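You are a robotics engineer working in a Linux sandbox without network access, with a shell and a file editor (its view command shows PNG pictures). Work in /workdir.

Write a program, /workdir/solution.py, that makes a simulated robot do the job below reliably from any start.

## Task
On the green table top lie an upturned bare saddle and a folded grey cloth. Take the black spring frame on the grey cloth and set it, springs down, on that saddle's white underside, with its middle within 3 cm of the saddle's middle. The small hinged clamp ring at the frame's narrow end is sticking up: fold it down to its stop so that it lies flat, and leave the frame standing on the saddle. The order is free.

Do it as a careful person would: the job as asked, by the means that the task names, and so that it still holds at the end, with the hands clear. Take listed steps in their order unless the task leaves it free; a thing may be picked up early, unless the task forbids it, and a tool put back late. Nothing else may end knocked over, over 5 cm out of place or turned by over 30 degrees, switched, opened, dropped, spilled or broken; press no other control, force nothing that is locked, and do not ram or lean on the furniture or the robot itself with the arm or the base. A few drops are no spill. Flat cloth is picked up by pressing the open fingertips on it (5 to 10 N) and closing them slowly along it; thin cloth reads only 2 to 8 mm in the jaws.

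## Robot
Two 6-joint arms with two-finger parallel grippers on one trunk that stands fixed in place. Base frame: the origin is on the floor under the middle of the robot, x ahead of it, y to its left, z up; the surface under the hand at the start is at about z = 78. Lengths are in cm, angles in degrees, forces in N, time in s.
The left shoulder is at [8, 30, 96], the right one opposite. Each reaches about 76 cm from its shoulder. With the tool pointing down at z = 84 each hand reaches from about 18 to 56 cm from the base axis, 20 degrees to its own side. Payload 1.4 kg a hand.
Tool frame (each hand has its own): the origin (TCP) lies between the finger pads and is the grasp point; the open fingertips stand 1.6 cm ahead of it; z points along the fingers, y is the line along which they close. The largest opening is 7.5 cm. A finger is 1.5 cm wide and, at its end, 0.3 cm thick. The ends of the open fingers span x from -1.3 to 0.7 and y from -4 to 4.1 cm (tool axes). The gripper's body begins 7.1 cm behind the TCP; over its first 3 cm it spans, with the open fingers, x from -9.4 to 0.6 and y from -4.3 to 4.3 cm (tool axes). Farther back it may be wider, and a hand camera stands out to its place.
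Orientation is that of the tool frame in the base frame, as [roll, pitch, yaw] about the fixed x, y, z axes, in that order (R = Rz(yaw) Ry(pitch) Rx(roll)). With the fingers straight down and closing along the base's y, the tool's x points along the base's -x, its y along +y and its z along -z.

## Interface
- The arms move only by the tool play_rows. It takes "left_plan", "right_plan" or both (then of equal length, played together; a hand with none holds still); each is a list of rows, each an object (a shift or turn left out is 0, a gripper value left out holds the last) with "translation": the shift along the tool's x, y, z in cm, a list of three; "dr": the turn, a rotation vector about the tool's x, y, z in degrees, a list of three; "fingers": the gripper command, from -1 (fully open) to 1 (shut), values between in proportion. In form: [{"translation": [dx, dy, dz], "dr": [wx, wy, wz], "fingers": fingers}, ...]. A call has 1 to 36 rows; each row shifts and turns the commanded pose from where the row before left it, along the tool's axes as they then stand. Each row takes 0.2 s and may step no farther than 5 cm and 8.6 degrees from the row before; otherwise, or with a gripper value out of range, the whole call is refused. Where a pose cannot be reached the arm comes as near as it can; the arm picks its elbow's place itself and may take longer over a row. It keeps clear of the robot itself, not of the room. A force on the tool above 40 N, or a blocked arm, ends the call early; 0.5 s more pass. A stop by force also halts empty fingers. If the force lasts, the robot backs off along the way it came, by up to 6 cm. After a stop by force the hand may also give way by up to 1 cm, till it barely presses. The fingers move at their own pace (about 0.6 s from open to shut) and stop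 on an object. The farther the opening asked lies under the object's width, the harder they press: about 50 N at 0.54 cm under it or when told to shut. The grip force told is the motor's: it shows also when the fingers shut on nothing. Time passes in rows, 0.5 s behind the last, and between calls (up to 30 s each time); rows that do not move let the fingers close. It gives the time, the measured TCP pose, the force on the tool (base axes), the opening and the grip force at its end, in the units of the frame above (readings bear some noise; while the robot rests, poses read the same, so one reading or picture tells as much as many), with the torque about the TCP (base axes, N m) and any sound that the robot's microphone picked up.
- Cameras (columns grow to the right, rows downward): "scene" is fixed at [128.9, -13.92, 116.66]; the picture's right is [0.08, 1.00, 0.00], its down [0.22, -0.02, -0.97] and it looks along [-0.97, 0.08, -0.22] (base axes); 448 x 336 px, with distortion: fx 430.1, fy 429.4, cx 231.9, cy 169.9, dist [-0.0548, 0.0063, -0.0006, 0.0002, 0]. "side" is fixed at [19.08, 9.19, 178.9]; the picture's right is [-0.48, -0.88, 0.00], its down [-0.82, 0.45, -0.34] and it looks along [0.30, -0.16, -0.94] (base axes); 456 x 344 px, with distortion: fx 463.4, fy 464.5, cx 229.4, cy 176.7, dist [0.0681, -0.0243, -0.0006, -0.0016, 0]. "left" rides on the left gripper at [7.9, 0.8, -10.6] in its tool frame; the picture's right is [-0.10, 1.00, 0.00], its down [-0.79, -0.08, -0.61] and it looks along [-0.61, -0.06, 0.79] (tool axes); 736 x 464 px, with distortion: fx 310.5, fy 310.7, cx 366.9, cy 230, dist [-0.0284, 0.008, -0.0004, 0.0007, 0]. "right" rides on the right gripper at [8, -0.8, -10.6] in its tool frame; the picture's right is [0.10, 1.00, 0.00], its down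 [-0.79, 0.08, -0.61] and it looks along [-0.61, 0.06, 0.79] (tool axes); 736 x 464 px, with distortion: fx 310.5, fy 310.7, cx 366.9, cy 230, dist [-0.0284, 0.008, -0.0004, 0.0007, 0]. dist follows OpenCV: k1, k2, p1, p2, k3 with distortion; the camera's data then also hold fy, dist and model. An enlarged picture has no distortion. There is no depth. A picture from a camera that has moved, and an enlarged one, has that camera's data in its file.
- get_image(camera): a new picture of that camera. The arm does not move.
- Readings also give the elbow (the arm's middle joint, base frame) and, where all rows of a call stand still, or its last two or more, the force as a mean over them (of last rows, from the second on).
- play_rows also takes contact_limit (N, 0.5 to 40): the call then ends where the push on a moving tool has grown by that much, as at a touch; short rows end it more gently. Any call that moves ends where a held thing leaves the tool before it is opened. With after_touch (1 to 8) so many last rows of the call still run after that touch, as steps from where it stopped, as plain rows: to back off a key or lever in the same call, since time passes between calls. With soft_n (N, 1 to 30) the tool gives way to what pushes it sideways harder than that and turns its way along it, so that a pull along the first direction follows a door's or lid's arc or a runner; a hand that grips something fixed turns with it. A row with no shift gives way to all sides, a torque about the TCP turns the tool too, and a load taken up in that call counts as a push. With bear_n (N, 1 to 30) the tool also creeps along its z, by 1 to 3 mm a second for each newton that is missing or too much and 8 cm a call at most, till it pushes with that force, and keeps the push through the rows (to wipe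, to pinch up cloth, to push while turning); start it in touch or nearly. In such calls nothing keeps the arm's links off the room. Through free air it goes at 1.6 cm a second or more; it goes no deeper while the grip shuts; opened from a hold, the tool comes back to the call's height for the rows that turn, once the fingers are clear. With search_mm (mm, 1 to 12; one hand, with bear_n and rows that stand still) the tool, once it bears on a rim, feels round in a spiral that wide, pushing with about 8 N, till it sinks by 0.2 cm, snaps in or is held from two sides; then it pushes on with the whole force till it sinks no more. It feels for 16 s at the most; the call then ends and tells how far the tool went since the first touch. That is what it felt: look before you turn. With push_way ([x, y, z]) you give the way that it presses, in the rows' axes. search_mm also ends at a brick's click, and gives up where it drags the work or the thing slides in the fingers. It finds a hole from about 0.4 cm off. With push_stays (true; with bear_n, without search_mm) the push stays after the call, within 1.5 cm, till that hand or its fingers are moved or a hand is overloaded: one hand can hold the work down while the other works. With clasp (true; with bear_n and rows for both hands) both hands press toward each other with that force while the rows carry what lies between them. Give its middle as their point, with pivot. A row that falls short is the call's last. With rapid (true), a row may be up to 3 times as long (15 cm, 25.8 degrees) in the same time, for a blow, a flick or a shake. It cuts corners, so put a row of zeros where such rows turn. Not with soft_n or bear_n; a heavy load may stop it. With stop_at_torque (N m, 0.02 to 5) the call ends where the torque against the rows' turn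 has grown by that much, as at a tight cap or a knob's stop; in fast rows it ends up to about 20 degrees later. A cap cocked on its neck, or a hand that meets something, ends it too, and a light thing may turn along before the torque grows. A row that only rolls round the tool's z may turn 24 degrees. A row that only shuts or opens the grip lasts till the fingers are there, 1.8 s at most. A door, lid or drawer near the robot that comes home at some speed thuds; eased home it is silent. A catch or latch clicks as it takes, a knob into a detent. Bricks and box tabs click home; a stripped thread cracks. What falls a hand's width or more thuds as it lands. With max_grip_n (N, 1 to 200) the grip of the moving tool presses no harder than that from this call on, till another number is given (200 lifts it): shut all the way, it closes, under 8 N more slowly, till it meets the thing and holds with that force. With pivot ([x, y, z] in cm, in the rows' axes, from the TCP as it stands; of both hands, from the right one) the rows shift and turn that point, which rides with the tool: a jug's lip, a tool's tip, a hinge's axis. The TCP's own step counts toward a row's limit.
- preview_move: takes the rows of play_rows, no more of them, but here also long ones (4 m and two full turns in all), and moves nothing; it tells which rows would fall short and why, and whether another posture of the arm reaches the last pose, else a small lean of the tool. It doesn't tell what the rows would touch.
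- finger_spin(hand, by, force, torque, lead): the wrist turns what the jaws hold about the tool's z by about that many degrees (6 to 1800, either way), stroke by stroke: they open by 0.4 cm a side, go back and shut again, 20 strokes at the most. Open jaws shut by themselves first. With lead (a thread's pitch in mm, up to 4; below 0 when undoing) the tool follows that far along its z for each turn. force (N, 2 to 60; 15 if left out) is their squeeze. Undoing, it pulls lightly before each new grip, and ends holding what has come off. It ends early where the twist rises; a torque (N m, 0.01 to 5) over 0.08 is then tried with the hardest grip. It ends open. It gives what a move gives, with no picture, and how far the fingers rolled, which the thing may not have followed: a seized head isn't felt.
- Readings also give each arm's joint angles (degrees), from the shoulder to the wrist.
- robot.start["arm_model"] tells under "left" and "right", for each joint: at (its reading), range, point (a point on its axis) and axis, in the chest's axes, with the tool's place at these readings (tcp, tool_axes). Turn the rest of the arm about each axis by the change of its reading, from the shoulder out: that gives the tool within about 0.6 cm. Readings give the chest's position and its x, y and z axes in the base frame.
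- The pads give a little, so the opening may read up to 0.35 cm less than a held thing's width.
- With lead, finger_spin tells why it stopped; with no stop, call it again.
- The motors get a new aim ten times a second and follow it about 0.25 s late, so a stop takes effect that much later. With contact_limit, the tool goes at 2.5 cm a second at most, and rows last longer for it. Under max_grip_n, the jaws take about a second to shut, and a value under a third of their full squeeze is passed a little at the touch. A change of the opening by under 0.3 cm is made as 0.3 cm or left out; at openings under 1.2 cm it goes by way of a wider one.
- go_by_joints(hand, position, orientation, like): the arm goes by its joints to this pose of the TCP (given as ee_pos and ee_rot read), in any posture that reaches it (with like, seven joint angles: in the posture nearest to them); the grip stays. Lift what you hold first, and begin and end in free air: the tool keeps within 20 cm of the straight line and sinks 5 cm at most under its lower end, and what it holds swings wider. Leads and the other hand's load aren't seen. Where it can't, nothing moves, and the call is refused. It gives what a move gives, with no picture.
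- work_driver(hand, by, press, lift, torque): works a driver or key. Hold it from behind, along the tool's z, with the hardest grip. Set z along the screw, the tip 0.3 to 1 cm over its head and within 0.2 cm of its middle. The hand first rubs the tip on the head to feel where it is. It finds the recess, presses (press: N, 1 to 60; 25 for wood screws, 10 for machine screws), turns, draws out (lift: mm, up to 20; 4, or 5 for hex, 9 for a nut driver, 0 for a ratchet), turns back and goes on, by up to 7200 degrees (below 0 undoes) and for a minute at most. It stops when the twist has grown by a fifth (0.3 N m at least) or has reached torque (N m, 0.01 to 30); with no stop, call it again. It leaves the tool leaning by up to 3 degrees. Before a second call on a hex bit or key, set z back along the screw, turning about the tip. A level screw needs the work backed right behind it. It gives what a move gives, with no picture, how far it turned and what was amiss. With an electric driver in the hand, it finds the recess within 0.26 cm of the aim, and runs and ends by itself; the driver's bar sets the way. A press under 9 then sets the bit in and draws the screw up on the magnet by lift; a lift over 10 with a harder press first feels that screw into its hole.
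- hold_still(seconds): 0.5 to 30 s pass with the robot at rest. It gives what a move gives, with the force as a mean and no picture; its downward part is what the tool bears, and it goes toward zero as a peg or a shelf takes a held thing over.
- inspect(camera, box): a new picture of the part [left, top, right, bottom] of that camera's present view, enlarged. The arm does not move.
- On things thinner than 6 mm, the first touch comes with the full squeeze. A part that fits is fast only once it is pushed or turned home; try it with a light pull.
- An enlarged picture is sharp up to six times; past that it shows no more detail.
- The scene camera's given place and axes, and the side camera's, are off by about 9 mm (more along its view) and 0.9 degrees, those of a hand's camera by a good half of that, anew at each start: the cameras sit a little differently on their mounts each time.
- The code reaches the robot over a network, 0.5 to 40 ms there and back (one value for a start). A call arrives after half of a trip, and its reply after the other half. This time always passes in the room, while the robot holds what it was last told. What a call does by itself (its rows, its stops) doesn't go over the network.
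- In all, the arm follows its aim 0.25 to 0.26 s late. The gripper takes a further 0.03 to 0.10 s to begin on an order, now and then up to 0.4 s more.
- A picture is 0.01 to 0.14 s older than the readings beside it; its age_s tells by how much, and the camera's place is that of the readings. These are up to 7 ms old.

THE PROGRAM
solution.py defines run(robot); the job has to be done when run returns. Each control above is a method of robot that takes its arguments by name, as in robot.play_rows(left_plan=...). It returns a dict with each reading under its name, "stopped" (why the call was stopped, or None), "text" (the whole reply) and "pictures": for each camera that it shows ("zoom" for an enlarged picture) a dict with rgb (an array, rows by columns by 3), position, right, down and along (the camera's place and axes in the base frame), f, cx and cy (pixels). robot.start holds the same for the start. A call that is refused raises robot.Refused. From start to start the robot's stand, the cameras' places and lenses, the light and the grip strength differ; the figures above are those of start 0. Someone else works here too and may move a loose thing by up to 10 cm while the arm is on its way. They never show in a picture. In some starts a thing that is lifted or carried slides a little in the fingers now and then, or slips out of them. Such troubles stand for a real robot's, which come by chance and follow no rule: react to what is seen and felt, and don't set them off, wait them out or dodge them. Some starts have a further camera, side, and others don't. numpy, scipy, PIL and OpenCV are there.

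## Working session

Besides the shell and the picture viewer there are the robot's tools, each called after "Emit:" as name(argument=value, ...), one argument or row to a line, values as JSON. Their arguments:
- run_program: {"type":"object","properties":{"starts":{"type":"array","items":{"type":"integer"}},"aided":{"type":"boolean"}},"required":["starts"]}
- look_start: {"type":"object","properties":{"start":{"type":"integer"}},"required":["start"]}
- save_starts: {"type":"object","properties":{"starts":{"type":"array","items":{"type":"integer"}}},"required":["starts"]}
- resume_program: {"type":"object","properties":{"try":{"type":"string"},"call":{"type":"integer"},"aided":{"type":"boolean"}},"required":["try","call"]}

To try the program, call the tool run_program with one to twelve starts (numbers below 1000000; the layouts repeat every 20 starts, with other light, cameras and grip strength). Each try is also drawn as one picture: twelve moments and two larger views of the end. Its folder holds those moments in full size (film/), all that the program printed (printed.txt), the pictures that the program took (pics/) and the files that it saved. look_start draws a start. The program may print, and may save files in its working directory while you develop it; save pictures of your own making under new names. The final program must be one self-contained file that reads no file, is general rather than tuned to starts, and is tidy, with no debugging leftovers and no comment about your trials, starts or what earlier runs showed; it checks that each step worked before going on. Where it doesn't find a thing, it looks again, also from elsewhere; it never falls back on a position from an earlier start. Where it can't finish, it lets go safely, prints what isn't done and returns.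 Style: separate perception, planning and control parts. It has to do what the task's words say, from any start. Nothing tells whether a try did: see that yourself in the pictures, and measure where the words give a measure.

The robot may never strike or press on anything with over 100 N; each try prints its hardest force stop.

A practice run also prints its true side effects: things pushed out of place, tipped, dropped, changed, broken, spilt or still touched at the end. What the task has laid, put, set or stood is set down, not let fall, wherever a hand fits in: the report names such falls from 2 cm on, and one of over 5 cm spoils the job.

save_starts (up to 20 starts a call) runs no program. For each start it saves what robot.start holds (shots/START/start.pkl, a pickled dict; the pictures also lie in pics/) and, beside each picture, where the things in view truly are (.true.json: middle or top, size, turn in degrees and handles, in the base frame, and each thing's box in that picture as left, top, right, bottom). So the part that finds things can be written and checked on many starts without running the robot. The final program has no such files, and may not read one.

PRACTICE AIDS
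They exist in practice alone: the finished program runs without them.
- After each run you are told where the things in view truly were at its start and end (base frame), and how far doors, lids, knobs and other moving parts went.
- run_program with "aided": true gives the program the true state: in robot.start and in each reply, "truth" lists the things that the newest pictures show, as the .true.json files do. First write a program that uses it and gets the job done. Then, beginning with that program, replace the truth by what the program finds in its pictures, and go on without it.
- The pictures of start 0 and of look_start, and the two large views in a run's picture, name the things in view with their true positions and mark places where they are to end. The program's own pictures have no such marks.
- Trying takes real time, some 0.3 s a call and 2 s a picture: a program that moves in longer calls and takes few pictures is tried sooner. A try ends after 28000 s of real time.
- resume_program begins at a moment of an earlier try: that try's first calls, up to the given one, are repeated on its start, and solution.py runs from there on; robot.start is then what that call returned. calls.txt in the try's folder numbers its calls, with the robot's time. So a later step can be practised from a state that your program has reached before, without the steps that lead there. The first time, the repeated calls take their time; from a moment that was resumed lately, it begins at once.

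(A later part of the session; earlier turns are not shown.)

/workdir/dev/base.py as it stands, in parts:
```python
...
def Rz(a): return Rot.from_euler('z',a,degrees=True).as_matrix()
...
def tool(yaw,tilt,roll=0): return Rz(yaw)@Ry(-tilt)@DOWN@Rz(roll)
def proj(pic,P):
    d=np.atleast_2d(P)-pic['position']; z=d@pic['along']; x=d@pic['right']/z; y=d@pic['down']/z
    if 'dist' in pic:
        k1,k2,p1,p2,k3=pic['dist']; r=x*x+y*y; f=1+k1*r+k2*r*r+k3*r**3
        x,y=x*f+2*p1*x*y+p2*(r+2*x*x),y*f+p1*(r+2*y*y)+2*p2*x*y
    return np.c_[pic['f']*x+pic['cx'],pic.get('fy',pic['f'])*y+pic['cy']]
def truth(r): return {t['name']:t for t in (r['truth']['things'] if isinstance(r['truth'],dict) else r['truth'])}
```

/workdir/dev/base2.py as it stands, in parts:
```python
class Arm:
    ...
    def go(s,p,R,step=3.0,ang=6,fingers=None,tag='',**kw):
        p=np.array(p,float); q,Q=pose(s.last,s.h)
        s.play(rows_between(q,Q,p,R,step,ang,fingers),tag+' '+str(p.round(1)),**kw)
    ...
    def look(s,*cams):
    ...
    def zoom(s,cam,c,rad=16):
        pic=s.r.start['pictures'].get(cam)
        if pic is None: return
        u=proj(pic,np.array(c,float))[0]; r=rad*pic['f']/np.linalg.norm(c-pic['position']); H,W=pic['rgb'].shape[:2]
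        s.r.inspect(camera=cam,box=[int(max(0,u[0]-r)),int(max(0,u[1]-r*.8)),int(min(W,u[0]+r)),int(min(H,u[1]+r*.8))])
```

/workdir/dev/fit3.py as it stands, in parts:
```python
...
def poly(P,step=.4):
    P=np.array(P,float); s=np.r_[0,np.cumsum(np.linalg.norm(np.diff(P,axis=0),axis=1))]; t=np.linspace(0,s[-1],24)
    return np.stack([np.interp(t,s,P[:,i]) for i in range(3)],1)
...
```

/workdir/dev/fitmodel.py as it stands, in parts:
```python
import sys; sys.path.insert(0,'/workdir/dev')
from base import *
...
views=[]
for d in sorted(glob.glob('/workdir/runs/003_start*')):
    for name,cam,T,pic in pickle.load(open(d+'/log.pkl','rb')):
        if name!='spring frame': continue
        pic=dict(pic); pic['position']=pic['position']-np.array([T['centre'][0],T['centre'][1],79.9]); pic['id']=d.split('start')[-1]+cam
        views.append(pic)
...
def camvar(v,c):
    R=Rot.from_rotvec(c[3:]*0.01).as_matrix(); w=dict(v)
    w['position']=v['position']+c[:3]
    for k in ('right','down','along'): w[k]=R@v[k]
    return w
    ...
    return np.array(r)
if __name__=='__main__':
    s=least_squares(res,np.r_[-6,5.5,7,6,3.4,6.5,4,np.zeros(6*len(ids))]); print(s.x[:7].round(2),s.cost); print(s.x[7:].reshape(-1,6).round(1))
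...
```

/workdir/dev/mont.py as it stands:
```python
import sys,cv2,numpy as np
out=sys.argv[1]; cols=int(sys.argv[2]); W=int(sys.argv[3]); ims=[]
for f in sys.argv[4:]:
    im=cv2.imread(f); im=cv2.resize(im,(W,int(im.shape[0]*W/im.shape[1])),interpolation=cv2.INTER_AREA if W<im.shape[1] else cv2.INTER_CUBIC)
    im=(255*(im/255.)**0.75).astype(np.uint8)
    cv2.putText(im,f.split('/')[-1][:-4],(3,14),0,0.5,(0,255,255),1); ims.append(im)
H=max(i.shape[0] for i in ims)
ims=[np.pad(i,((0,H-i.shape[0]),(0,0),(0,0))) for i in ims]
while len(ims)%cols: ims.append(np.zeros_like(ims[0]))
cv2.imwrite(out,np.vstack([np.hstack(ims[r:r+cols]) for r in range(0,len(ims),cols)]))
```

```bash
cd /workdir; head -12 runs/004_start0/printed.txt; ls runs/004_start0/pics/*.png | xargs -n1 basename | tr '\n' ' '; P=runs/004_start0/pics; Z=($P/*zoom.png); Lf=($P/*left.png); python3 dev/mont.py v.png 3 500 ${Z[1]} ${Z[2]} ${Z[3]} ${Z[4]} ${Z[6]} ${Z[7]} ${Lf[2]} ${Lf[3]} ${Lf[4]} ${Lf[6]} ${Lf[8]} ${Lf[9]}
```

```text
 [ 34. -42.  96.] right [33.88, -41.92, 95.45] [179.6, -1.0, 179.7] F [1.2, -0.5, -1.6] [-0.02, -0.03, -0.05] None w 7.5 0.2 t 1.8 
 [ 42.  28. 100.] left [42.01, 28.13, 99.49] [-179.8, 19.1, 180.0] F [3.2, 0.2, 1.1] [0.02, 0.01, -0.02] None w 7.5 0.1 t 3.1 
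 [ 47.9  13.  101.9] left [47.83, 12.97, 102.67] [180.0, 26.1, 179.8] F [6.3, -1.7, 3.6] [-0.06, 0.11, -0.03] None w 7.5 0.2 t 4.9 
     spring frame [51.9, 13.0, 84.3] -90.0 0     bicycle saddle [50.9, -17.6, 82.4] -111.0 0 ring 80.0 [53.3, 13.0, 87.4] [0.0, -1.0, 0.0]
 [47.9 13.  95.9] left [48.01, 12.99, 95.4] [180.0, 28.9, -179.7] F [8.8, -3.5, 3.1] [-0.01, 0.09, 0.01] None w 7.5 0.1 t 6.1 
     spring frame [51.9, 13.0, 84.3] -90.0 0     bicycle saddle [50.9, -17.6, 82.4] -111.0 0 ring 80.0 [53.3, 13.0, 87.4] [0.0, -1.0, 0.0]
 [41.9 13.  93.9] left [41.96, 12.9, 93.92] [179.3, 62.1, 179.5] F [5.7, -2.9, 0.3] [0.01, 0.11, -0.01] None w 7.5 0.1 t 7.9 
     spring frame [51.9, 13.0, 84.3] -90.0 0     bicycle saddle [50.9, -17.6, 82.4] -111.0 0 ring 80.0 [53.3, 13.0, 87.4] [0.0, -1.0, 0.0]
 [45.9 13.  89.3] left [45.38, 13.16, 89.31] [179.6, 62.4, 179.6] F [-5.3, 2.8, 1.1] [0.05, 0.11, 0.04] None w 7.5 0.1 t 9.1 
     spring frame [51.9, 13.0, 84.3] -90.0 0     bicycle saddle [50.9, -17.6, 82.4] -111.0 0 ring 80.0 [53.3, 13.0, 87.4] [0.0, -1.0, 0.0]
 [49.7 13.  87.2] left [49.78, 12.91, 87.39] [-179.3, 62.2, -179.3] F [-6.5, 1.8, 2.4] [0.04, 0.1, 0.1] None w 7.5 0.0 t 10.7 
     spring frame [51.9, 13.0, 84.3] -90.0 0     bicycle saddle [50.9, -17.6, 82.4] -111.0 0 ring 80.0 [53.3, 13.0, 87.4] [0.0, -1.0, 0.0]
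000_left.png 000_right.png 000_scene.png 000_side.png 004_left.png 007_left.png 009_left.png 011_left.png 013_left.png 014_zoom.png 017_left.png 018_scene.png 019_zoom.png 022_left.png 023_scene.png 024_zoom.png 028_left.png 029_right.png 030_scene.png 031_zoom.png 033_left.png 034_scene.png 035_zoom.png 037_left.png 038_scene.png 039_zoom.png 041_left.png 042_scene.png 043_zoom.png 044_zoom.png 
```

View /workdir/v.png

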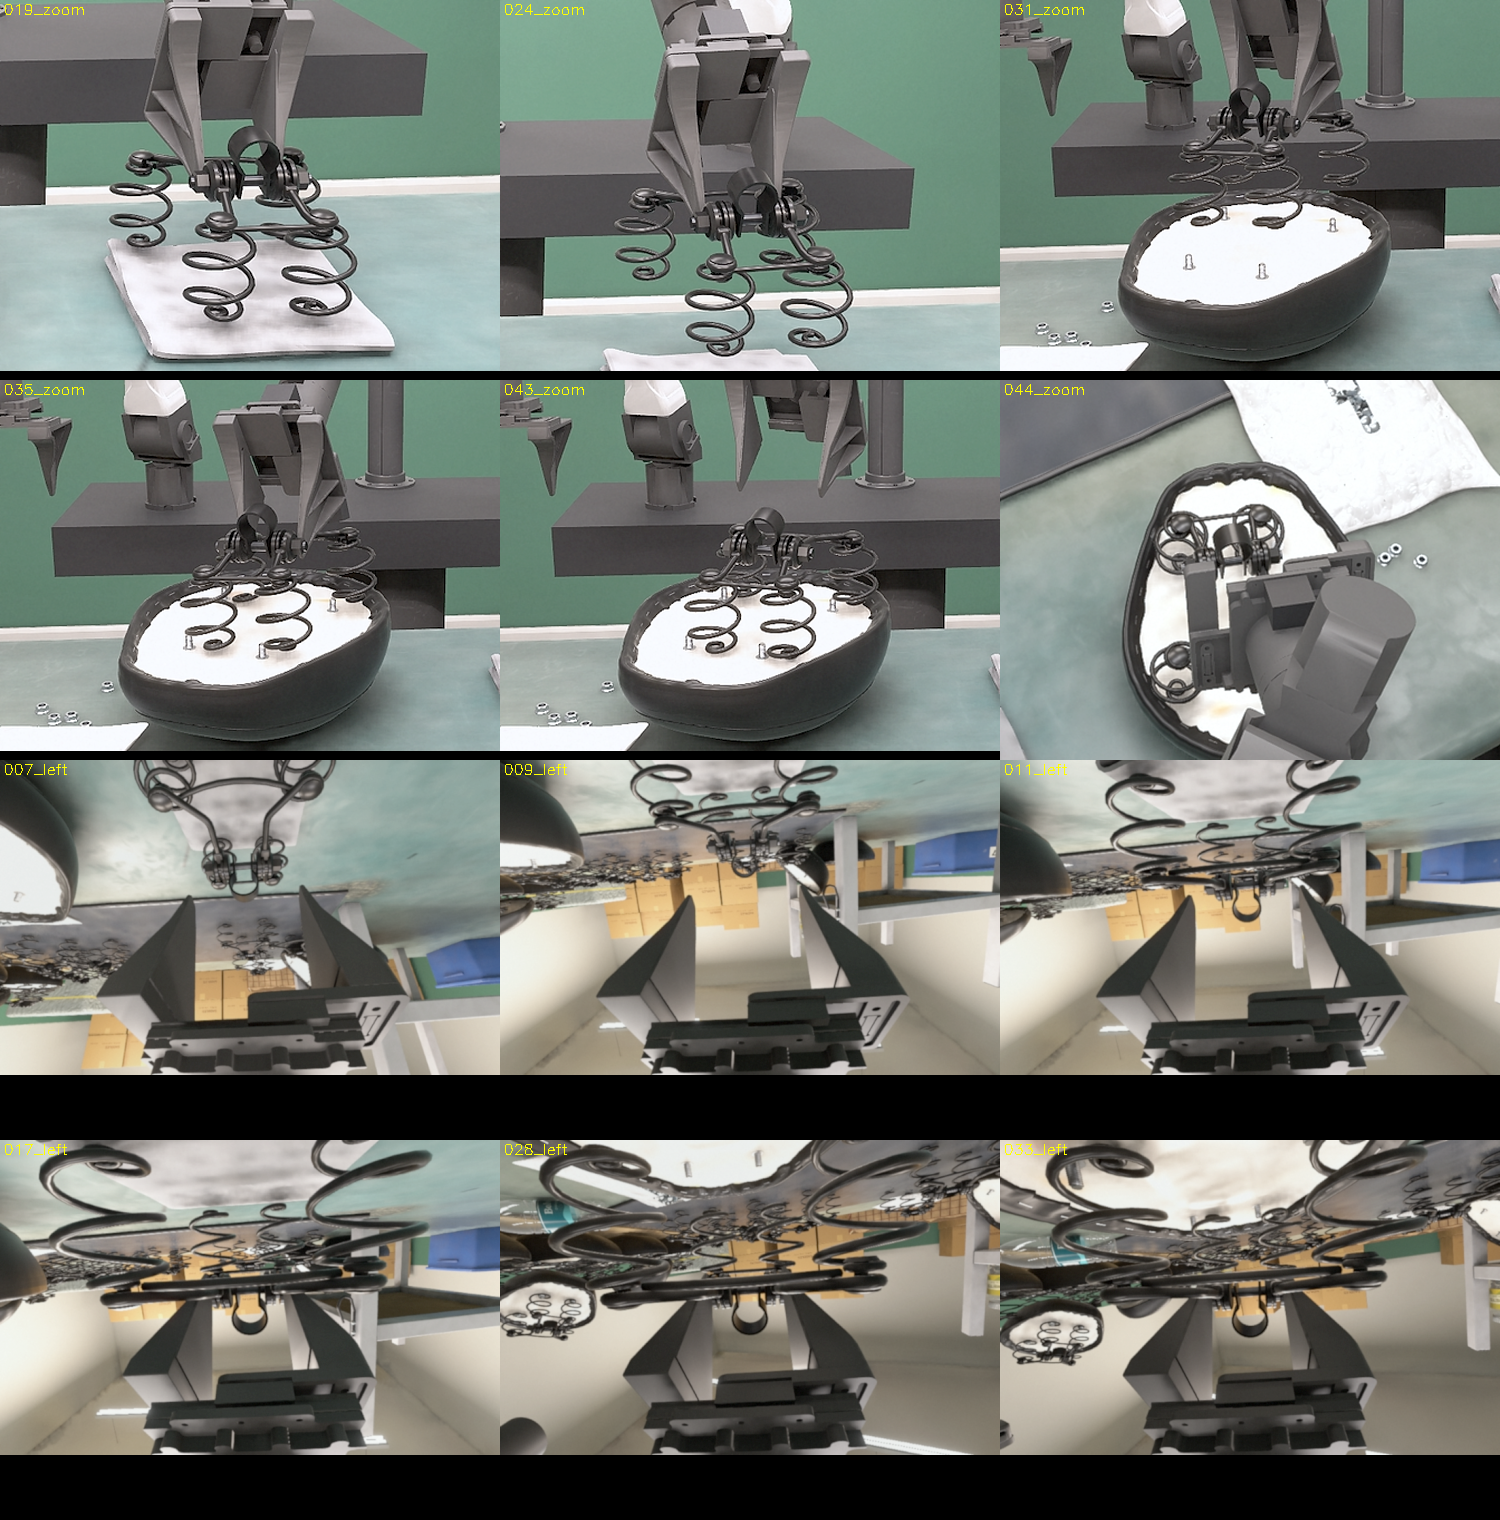

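```bash
cd /workdir && cat dev/base.py dev/base2.py > solution.py; cat >> solution.py <<'E'
def run(robot):
    log=[]; L=Arm(robot,'left',log); R=Arm(robot,'right',log)
    T=truth(robot.start); F=np.array(T['spring frame']['centre']); F[2]=79.9; S=np.array(T['bicycle saddle']['centre'])
    L.go([42,28,100],tool(0,20),fingers=1)
    Q=tool(0,40)
    L.go(F+[-6,0,16],Q); T=L.look('left')
    def tip(a,r=3.3,off=1.0):
        a=np.radians(a); return piv+r*np.array([np.cos(a),0,np.sin(a)])+off*np.array([-np.sin(a),0,np.cos(a)])-1.6*Q[:,2]
    piv=np.array(T['seat post clamp']['pivot'])
    L.go(tip(80,off=3),Q);L.go(tip(80,off=3),Q); T=L.look('left'); L.zoom('scene',F+[0,0,6],12)
    for a in (80,65,50,35,20,5,-5,-15):
        L.go(tip(a),Q,step=.5); T=L.look('left')
        if a in (50,5,-15): L.zoom('scene',F+[0,0,6],12)
    L.go(tip(0,off=6),Q); T=L.look('left');L.zoom('scene',F+[0,0,6],12);L.zoom('side',F+[0,0,6],12)
    pickle.dump(log,open('log.pkl','wb'))
E
```

```text
(no output)
```

Emit:
run_program(
  starts=[4],
  aided=true,
)

```text
start 4: the program ran to its end; ended at 16 s after 30 calls; force stops 0; side effects: none; picture: runs/005_start4/film.png
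truly, at the start (base frame, cm): spring frame middle [56.9, 18.0, 84.3], turned -90.0 degrees; bicycle saddle middle [55.9, -12.6, 82.4], turned -111.0 degrees; seat post clamp middle [58.6, 18.0, 89.3], turned to 80.0 degrees (shut 0.0, open 100.0); flange nut middle [51.0, -26.6, 78.3], turned -50.0 degrees; flange nut middle [55.1, -31.6, 78.3], turned -21.0 degrees; flange nut middle [57.0, -28.7, 78.3], turned -67.0 degrees; flange nut middle [57.2, -30.0, 78.3], turned -44.0 degrees; flange nut middle [58.9, -27.0, 78.3], turned -90.0 degrees; folded cleaning cloth middle [57.0, 18.0, 79.0], turned -90.0 degrees; torn bag of nuts middle [72.2, -33.7, 79.4]; water bottle middle [67.9, -60.0, 81.0], turned -53.0 degrees; bottle cap middle [59.3, -66.6, 81.0], turned -53.0 degrees
truly, at the end (base frame, cm): spring frame middle [56.2, 18.2, 84.3], turned -89.0 degrees; bicycle saddle middle [55.9, -12.6, 82.4], turned -111.0 degrees; seat post clamp middle [58.4, 18.2, 89.1], turned to 65.5 degrees (shut 0.0, open 100.0); folded cleaning cloth middle [57.0, 18.0, 79.0], turned -90.0 degrees; flange nut middle [51.0, -26.6, 78.3], turned -50.0 degrees; flange nut middle [55.1, -31.6, 78.3], turned -21.0 degrees; flange nut middle [57.0, -28.7, 78.3], turned -67.0 degrees; flange nut middle [57.2, -30.0, 78.3], turned -44.0 degrees; flange nut middle [58.9, -27.0, 78.3], turned -90.0 degrees; torn bag of nuts middle [72.2, -33.7, 79.4]; water bottle middle [67.9, -60.0, 81.0], turned -53.0 degrees; spring frame middle [99.8, 16.7, 83.1], turned -82.0 degrees; bottle cap middle [59.3, -66.6, 81.0], turned -53.0 degrees
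truly, parts that move: seat post clamp turns from 0 (shut) to 100 (open) degrees: 80 at the start, 63.3 to 80 on the way, 65.5 at the end; seat post clamp turns from 0 (shut) to 100 (open) degrees: 79.6 at the start, 63.3 to 79.6 on the way, 63.3 at the end; seat post clamp turns from 0 (shut) to 100 (open) degrees: -0 at the start, -0 to -0 on the way, -0 at the end
2.4] -111.0 0 ring 80.0 [58.3, 18.0, 87.4] [0.0, -1.0, 0.0]
 [56.9 18.  92. ] left [56.95, 17.96, 92.14] [-179.8, 40.4, 179.9] F [-10.0, 1.5, -2.2] [-0.01, -0.09, 0.04] None w 0.0 44.5 t 6.3 
     spring frame [99.8, 16.7, 83.1] -82.0 0     bicycle saddle [55.9, -12.6, 82.4] -111.0 0 ring 80.0 [58.3, 18.0, 87.4] [0.0, -1.0, 0.0]
 [57.8 18.  92. ] left [57.79, 17.95, 92.02] [179.9, 39.9, 179.8] F [-7.9, 1.3, -1.5] [-0.02, -0.04, 0.03] None w 0.0 44.8 t 7.3 
     spring frame [99.8, 16.7, 83.1] -82.0 0     bicycle saddle [55.9, -12.6, 82.4] -111.0 0 ring 80.0 [58.3, 18.0, 87.4] [0.0, -1.0, 0.0]
 [58.6 18.  91.8] left [58.58, 18.11, 91.9] [-179.9, 39.9, -180.0] F [2.8, -1.2, 0.9] [0.04, 0.09, 0.04] None w 0.0 44.6 t 8.5 
     spring frame [99.8, 16.7, 83.1] -82.0 0     bicycle saddle [55.9, -12.6, 82.4] -111.0 0 ring 80.0 [58.3, 18.0, 87.4] [0.0, -1.0, 0.0]
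 [59.4 18.  91.3] left [59.23, 17.99, 91.36] [-180.0, 39.8, 179.9] F [-5.2, -0.5, 0.6] [0.01, 0.03, 0.05] None w 0.0 44.1 t 9.7 
     spring frame [99.8, 16.7, 83.1] -82.0 0     bicycle saddle [55.9, -12.6, 82.4] -111.0 0 ring -0.0 [101.2, 16.9, 86.2] [0.14, -0.99, 0.0]
 [60.  18.  90.7] left [60.12, 17.8, 90.87] [-179.9, 40.1, -179.8] F [-6.8, 1.3, -1.4] [-0.04, -0.05, 0.01] None w 0.0 44.6 t 10.9 
     spring frame [101.1, 30.7, 83.1] -64.0 0     bicycle saddle [55.9, -12.6, 82.4] -111.0 0 ring -0.0 [101.2, 16.9, 86.2] [0.14, -0.99, 0.0]
 [60.5 18.  89.9] left [60.74, 18.03, 90.54] [-179.6, 41.0, -179.6] F [-1.4, -0.1, 1.3] [0.03, 0.06, 0.01] None w 0.0 44.3 t 12.1 
     spring frame [101.1, 30.7, 83.1] -64.0 0     bicycle saddle [55.9, -12.6, 82.4] -111.0 0 ring -0.0 [101.2, 16.9, 86.2] [0.14, -0.99, 0.0]
 [60.6 18.  89.3] left [61.11, 17.96, 90.08] [-179.5, 41.6, -179.5] F [-8.7, 2.6, 2.6] [-0.08, 0.0, 0.02] None w 0.0 44.6 t 13.4 
     spring frame [101.1, 30.7, 83.1] -64.0 0     bicycle saddle [55.9, -12.6, 82.4] -111.0 0 ring -0.0 [101.2, 16.9, 86.2] [0.14, -0.99, 0.0]
 [60.7 18.  88.7] left [61.49, 17.93, 89.69] [-179.5, 42.2, -179.7] F [1.0, -1.0, 4.1] [0.04, 0.1, 0.02] None w 0.0 44.6 t 14.6 
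     spring frame [101.1, 30.7, 83.1] -64.0 0     bicycle saddle [55.9, -12.6, 82.4] -111.0 0 ring 63.3 [58.3, 18.0, 87.4] [0.0, -1.0, 0.0]
 [60.6 18.  94.6] left [59.47, 18.34, 91.65] [178.3, 35.1, 178.8] F [-8.6, 2.2, -3.4] [-0.03, -0.08, 0.05] None w 0.0 44.6 t 15.6 
     spring frame [99.8, 16.7, 83.1] -82.0 0     bicycle saddle [55.9, -12.6, 82.4] -111.0 0 ring 65.5 [57.6, 18.2, 87.4] [0.01, -1.0, 0.0]
```

```bash
cd /workdir; head -14 runs/005_start4/printed.txt; P=runs/005_start4/pics; Z=($P/*zoom.png); Lf=($P/*left.png); python3 dev/mont.py v.png 3 500 ${Z[@]} ${Lf[2]} ${Lf[5]} ${Lf[9]}
```

```text
 [ 42.  28. 100.] left [42.03, 28.05, 99.35] [-179.8, 19.2, 179.9] F [-1.3, 1.4, -3.9] [0.01, -0.08, -0.04] None w 0.0 44.5 t 1.4 
 [50.9 18.  95.9] left [50.99, 17.99, 97.05] [-180.0, 41.1, 180.0] F [-5.4, 3.1, -1.2] [-0.02, -0.05, -0.09] None w 0.0 44.5 t 3.0 
     spring frame [56.9, 18.0, 84.3] -90.0 0     bicycle saddle [55.9, -12.6, 82.4] -111.0 0 ring 80.0 [58.3, 18.0, 87.4] [0.0, -1.0, 0.0]
 [54.9 18.  92.4] left [54.38, 17.96, 91.87] [179.2, 39.4, 179.9] F [-4.7, 1.1, -1.0] [0.04, 0.08, 0.03] None w 0.0 44.9 t 4.2 
 [54.9 18.  92.4] left [55.19, 17.98, 92.63] [-179.5, 40.3, -179.6] F [-5.6, 2.1, -0.7] [-0.02, -0.02, 0.02] None w 0.0 45.1 t 4.9 
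     spring frame [56.9, 18.0, 84.3] -90.0 0     bicycle saddle [55.9, -12.6, 82.4] -111.0 0 ring 80.0 [58.3, 18.0, 87.4] [0.0, -1.0, 0.0]
 [56.9 18.  92. ] left [56.95, 17.96, 92.14] [-179.8, 40.4, 179.9] F [-10.0, 1.5, -2.2] [-0.01, -0.09, 0.04] None w 0.0 44.5 t 6.3 
     spring frame [99.8, 16.7, 83.1] -82.0 0     bicycle saddle [55.9, -12.6, 82.4] -111.0 0 ring 80.0 [58.3, 18.0, 87.4] [0.0, -1.0, 0.0]
 [57.8 18.  92. ] left [57.79, 17.95, 92.02] [179.9, 39.9, 179.8] F [-7.9, 1.3, -1.5] [-0.02, -0.04, 0.03] None w 0.0 44.8 t 7.3 
     spring frame [99.8, 16.7, 83.1] -82.0 0     bicycle saddle [55.9, -12.6, 82.4] -111.0 0 ring 80.0 [58.3, 18.0, 87.4] [0.0, -1.0, 0.0]
 [58.6 18.  91.8] left [58.58, 18.11, 91.9] [-179.9, 39.9, -180.0] F [2.8, -1.2, 0.9] [0.04, 0.09, 0.04] None w 0.0 44.6 t 8.5 
     spring frame [99.8, 16.7, 83.1] -82.0 0     bicycle saddle [55.9, -12.6, 82.4] -111.0 0 ring 80.0 [58.3, 18.0, 87.4] [0.0, -1.0, 0.0]
 [59.4 18.  91.3] left [59.23, 17.99, 91.36] [-180.0, 39.8, 179.9] F [-5.2, -0.5, 0.6] [0.01, 0.03, 0.05] None w 0.0 44.1 t 9.7 
     spring frame [99.8, 16.7, 83.1] -82.0 0     bicycle saddle [55.9, -12.6, 82.4] -111.0 0 ring -0.0 [101.2, 16.9, 86.2] [0.14, -0.99, 0.0]
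```

View /workdir/v.png

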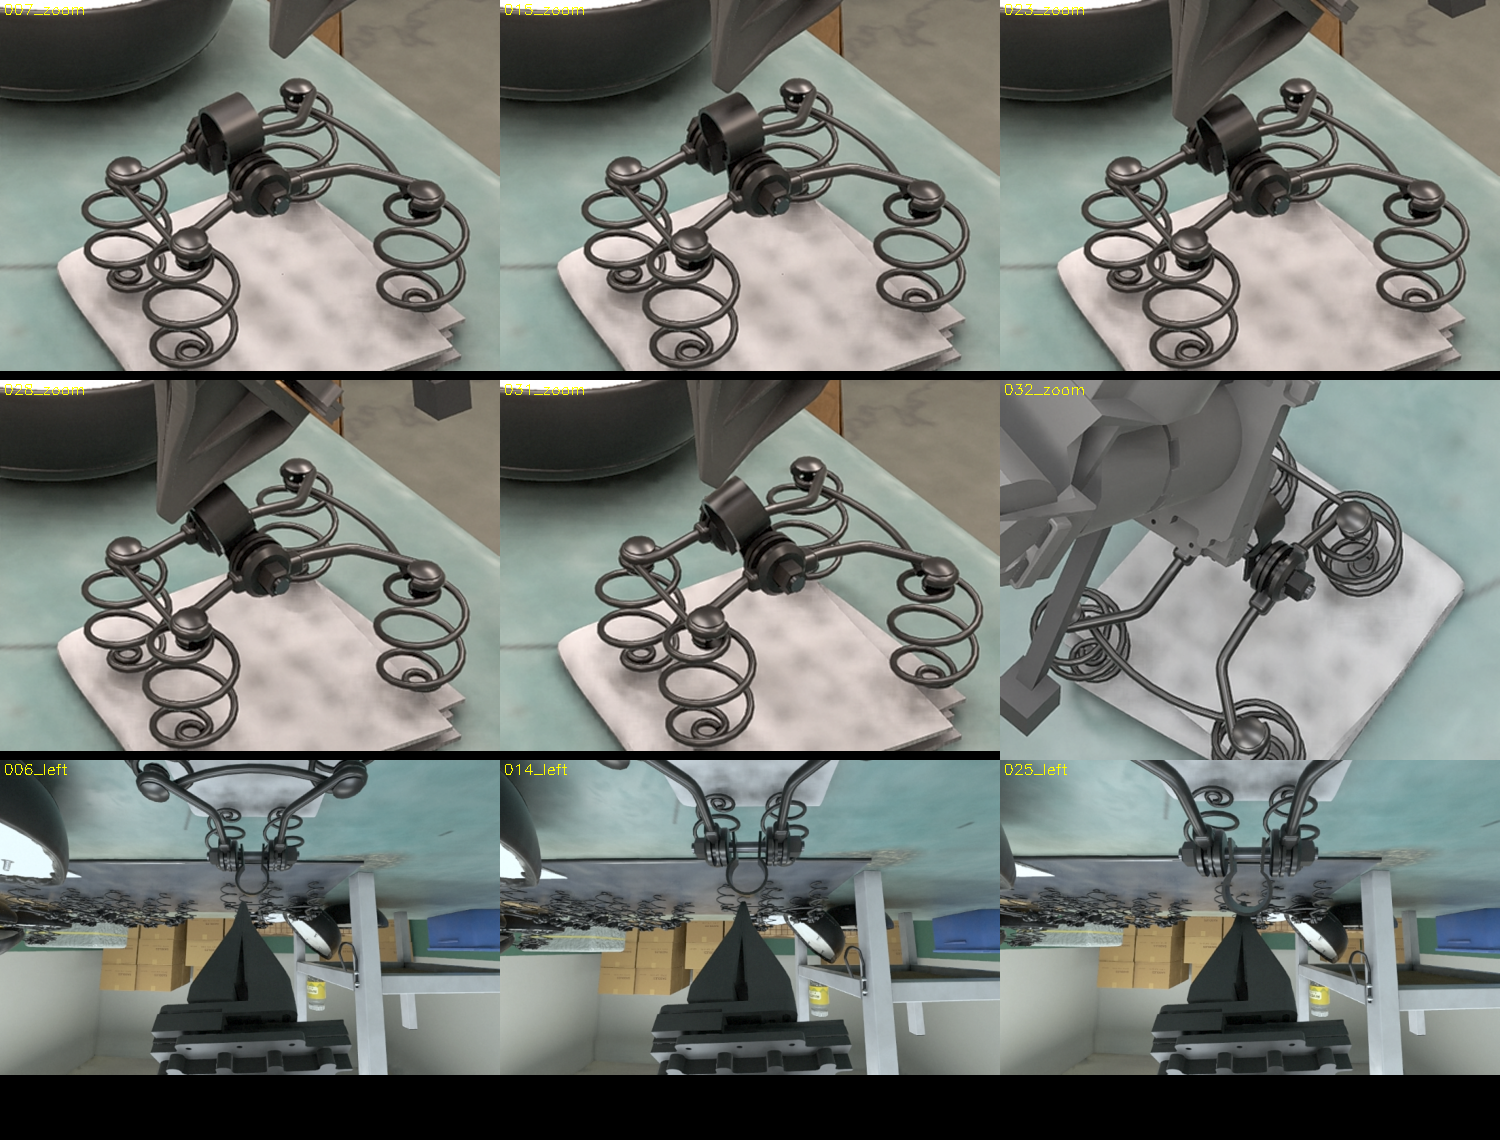

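```bash
cd /workdir; cat > dev/fitsaddle.py <<'E'
import sys; sys.path.insert(0,'/workdir/dev')
from base import *
import glob
from scipy.optimize import least_squares
from fitmodel import camvar
SV={}
for d in sorted(glob.glob('/workdir/runs/003_start*')):
    for name,cam,T,pic in pickle.load(open(d+'/log.pkl','rb')):
        if name!='bicycle saddle': continue
        pic=dict(pic); Q=Rz(21); pic['position']=Q@(pic['position']-np.array([T['centre'][0],T['centre'][1],78]))
        for k in ('right','down','along'): pic[k]=Q@pic[k]
        SV[d.split('start')[-1]+cam]=pic
if __name__=='__main__':
    ims=[]
    for k,v in SV.items():
        if k in('3scene','3side','4scene','4side','13scene'): continue
        im=np.zeros((350,460,3),np.uint8); r=v['rgb'][:350,:460,::-1]; im[:r.shape[0],:r.shape[1]]=r; cv2.putText(im,k,(3,14),0,.5,(0,255,255)); ims.append(im)
        g=cv2.cvtColor(r,cv2.COLOR_BGR2GRAY); n,lab,st,ce=cv2.connectedComponentsWithStats((g>170).astype(np.uint8))
    ims.append(ims[0]*0)
    cv2.imwrite('/workdir/v.png',np.vstack([np.hstack(ims[:3]),np.hstack(ims[3:6])]))
E
python3 dev/fitsaddle.py
```

```text
(no output)
```

View /workdir/v.png

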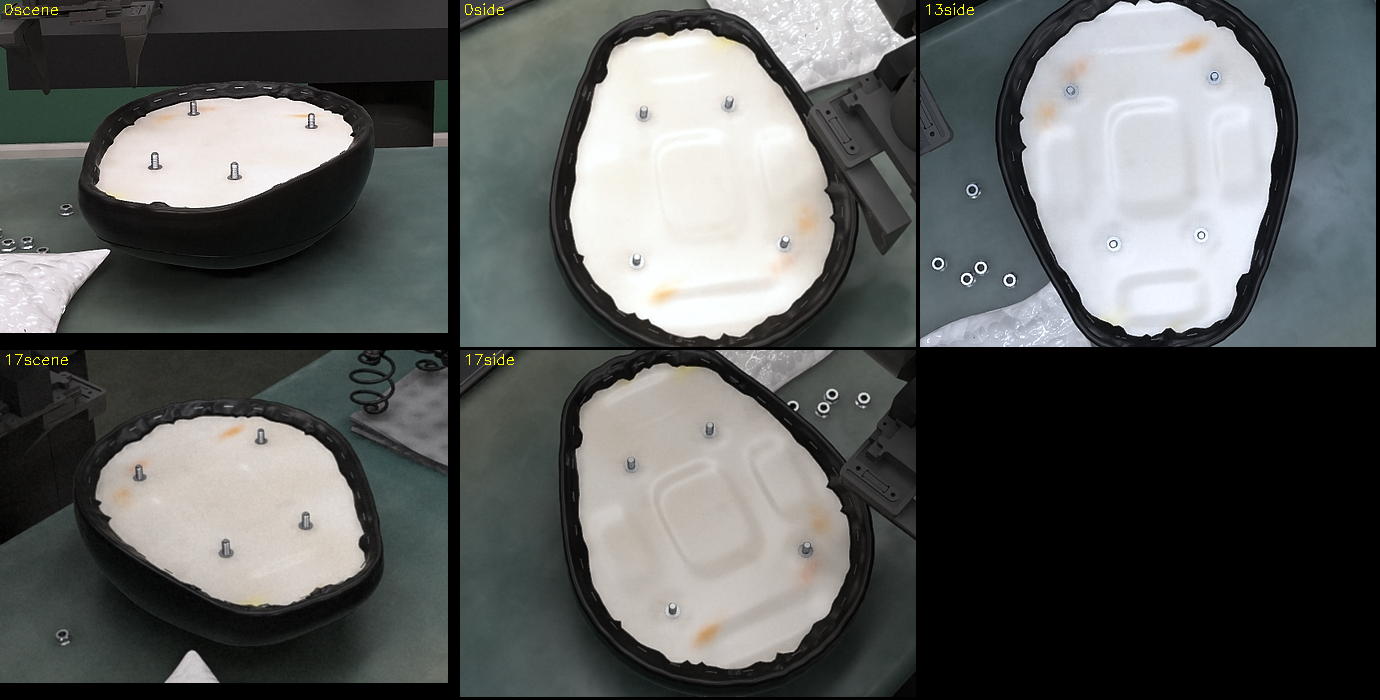

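```bash
cd /workdir; cat > dev/fitsaddle2.py <<'E'
import sys; sys.path.insert(0,'/workdir/dev')
from fitsaddle import *
from scipy.ndimage import map_coordinates
def m(id,ox,oy,pts,W=None):
    s=SV[id]['rgb'].shape[1]/W if W else 1
    return id,[((p[0]-ox+.5)*s-.5,(p[1]-oy+.5)*s-.5) for p in pts]
obs=dict([m('0scene',0,0,[(311,126),(193,112),(234,177),(155,167),(311,114),(193,101),(234,163),(155,153)]),
m('0side',460,0,[(636,262),(784,244),(643,115),(729,105)]),m('13side',920,0,[(1214,77),(1071,91),(1201,236),(1114,244)]),
m('17scene',0,350,[(261,441),(139,477),(306,526),(226,553),(261,430),(139,466),(306,513),(226,540)]),m('17side',460,350,[(672,611),(806,550),(631,466),(710,431)]),
m('3scene',1040,790,[(1428,944),(1320,909),(1276,987),(1212,962)],520),m('3side',0,1185,[(320,1459),(374,1313),(160,1376),(196,1291)],520),
m('4scene',520,1185,[(888,1373),(872,1308),(713,1370),(714,1329)],520),m('4side',1040,1185,[(1181,1362),(1276,1501),(1344,1293),(1402,1374)],520)])
ids=list(obs)
def res(x):
    r=[]; P=x[:12].reshape(4,3); P=np.vstack([P,P+[0,0,x[12]]])
    for i,k in enumerate(ids):
        c=x[13+6*i:19+6*i]; u=proj(camvar(SV[k],c),P)
        r+=list((u[:len(obs[k])]-obs[k]).ravel()); r+=list(c/[.6,.6,.6,.9,.9,.9])
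    return np.array(r)
s=least_squares(res,np.r_[-6,5.5,7,-6,-5.5,7,6,3.3,7,6,-3.3,7,1.4,np.zeros(6*len(ids))]); print(s.x[:12].reshape(4,3).round(2),s.x[12],s.cost)
V=[camvar(SV[k],s.x[13+6*i:19+6*i]) for i,k in enumerate(ids)]
for v in V:
    g=cv2.cvtColor(v['rgb'],cv2.COLOR_RGB2GRAY); u=proj(v,[0,0,7.])[0].astype(int); lev=np.median(g[u[1]-8:u[1]+8,u[0]-8:u[0]+8])
    n,lab=cv2.connectedComponents((g>lev*.6).astype(np.uint8)); c=max(cv2.findContours((lab==lab[u[1],u[0]]).astype(np.uint8),cv2.RETR_EXTERNAL,cv2.CHAIN_APPROX_NONE)[0],key=len)
    M=np.zeros_like(g); cv2.drawContours(M,[c],0,1,-1); v['M']=M; c=c[:,0]; ok=(c.min(1)>1)&(c[:,0]<g.shape[1]-2)&(c[:,1]<g.shape[0]-2); v['C']=c[ok][::4].astype(float)
N=24; th=np.arange(N)*2*np.pi/N
def curves(x):
    r=x[:N]; a=x[N:]; cs=np.c_[np.cos(th),np.sin(th)]; p=cs*r[:,None]
    z=a[0]+a[1]*p[:,0]/10+a[2]*(p[:,0]/10)**2+a[5]*p[:,1]/10
    return np.c_[p,z],np.c_[cs*(r+a[3])[:,None],z+a[4]]
def sd(poly,C): return np.array([cv2.pointPolygonTest(poly.astype(np.float32),tuple(c),True) for c in C])
def res2(x):
    A,B=curves(x); return np.concatenate([np.minimum(sd(proj(v,A),v['C']),sd(proj(v,B),v['C'])) for v in V])
s=least_squares(res2,np.r_[1/np.hypot(np.cos(th)/12.5,np.sin(th)/9.5),7,0,0,1,1,0]+1e-3,loss='soft_l1',diff_step=None,jac=lambda x:np.array([(res2(x+e*.01)-res2(x-e*.01))/.02 for e in np.eye(len(x))]).T)
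print(s.x.round(2).tolist(),np.median(abs(s.fun)))
ims=[]
for v in (V[0],V[1],V[3],V[5],V[7],V[8]):
    im=np.ascontiguousarray(v['rgb'][:330,:440,::-1])
    for P,c in zip(curves(s.x),((0,0,255),(0,255,0))): cv2.polylines(im,[proj(v,P).round().astype(np.int32)],True,c)
    ims.append(im)
cv2.imwrite('/workdir/v.png',np.vstack([np.hstack(ims[:3]),np.hstack(ims[3:6])]))
E
python3 dev/fitsaddle2.py
```

```text
[[-6.45  5.13  7.8 ]
 [-6.5  -5.95  7.82]
 [ 5.41  2.9   7.76]
 [ 5.36 -3.75  7.76]] 1.1347818193905717 13.228466223841856
[12.17, 12.6, 11.05, 9.51, 8.9, 8.78, 8.98, 9.98, 10.67, 11.47, 12.01, 12.71, 13.07, 12.73, 12.53, 12.16, 11.46, 10.37, 9.96, 9.56, 9.95, 10.44, 11.89, 12.55, 7.65, 0.01, 0.04, 0.62, 0.79, 0.03] 0.8049121277250134
```

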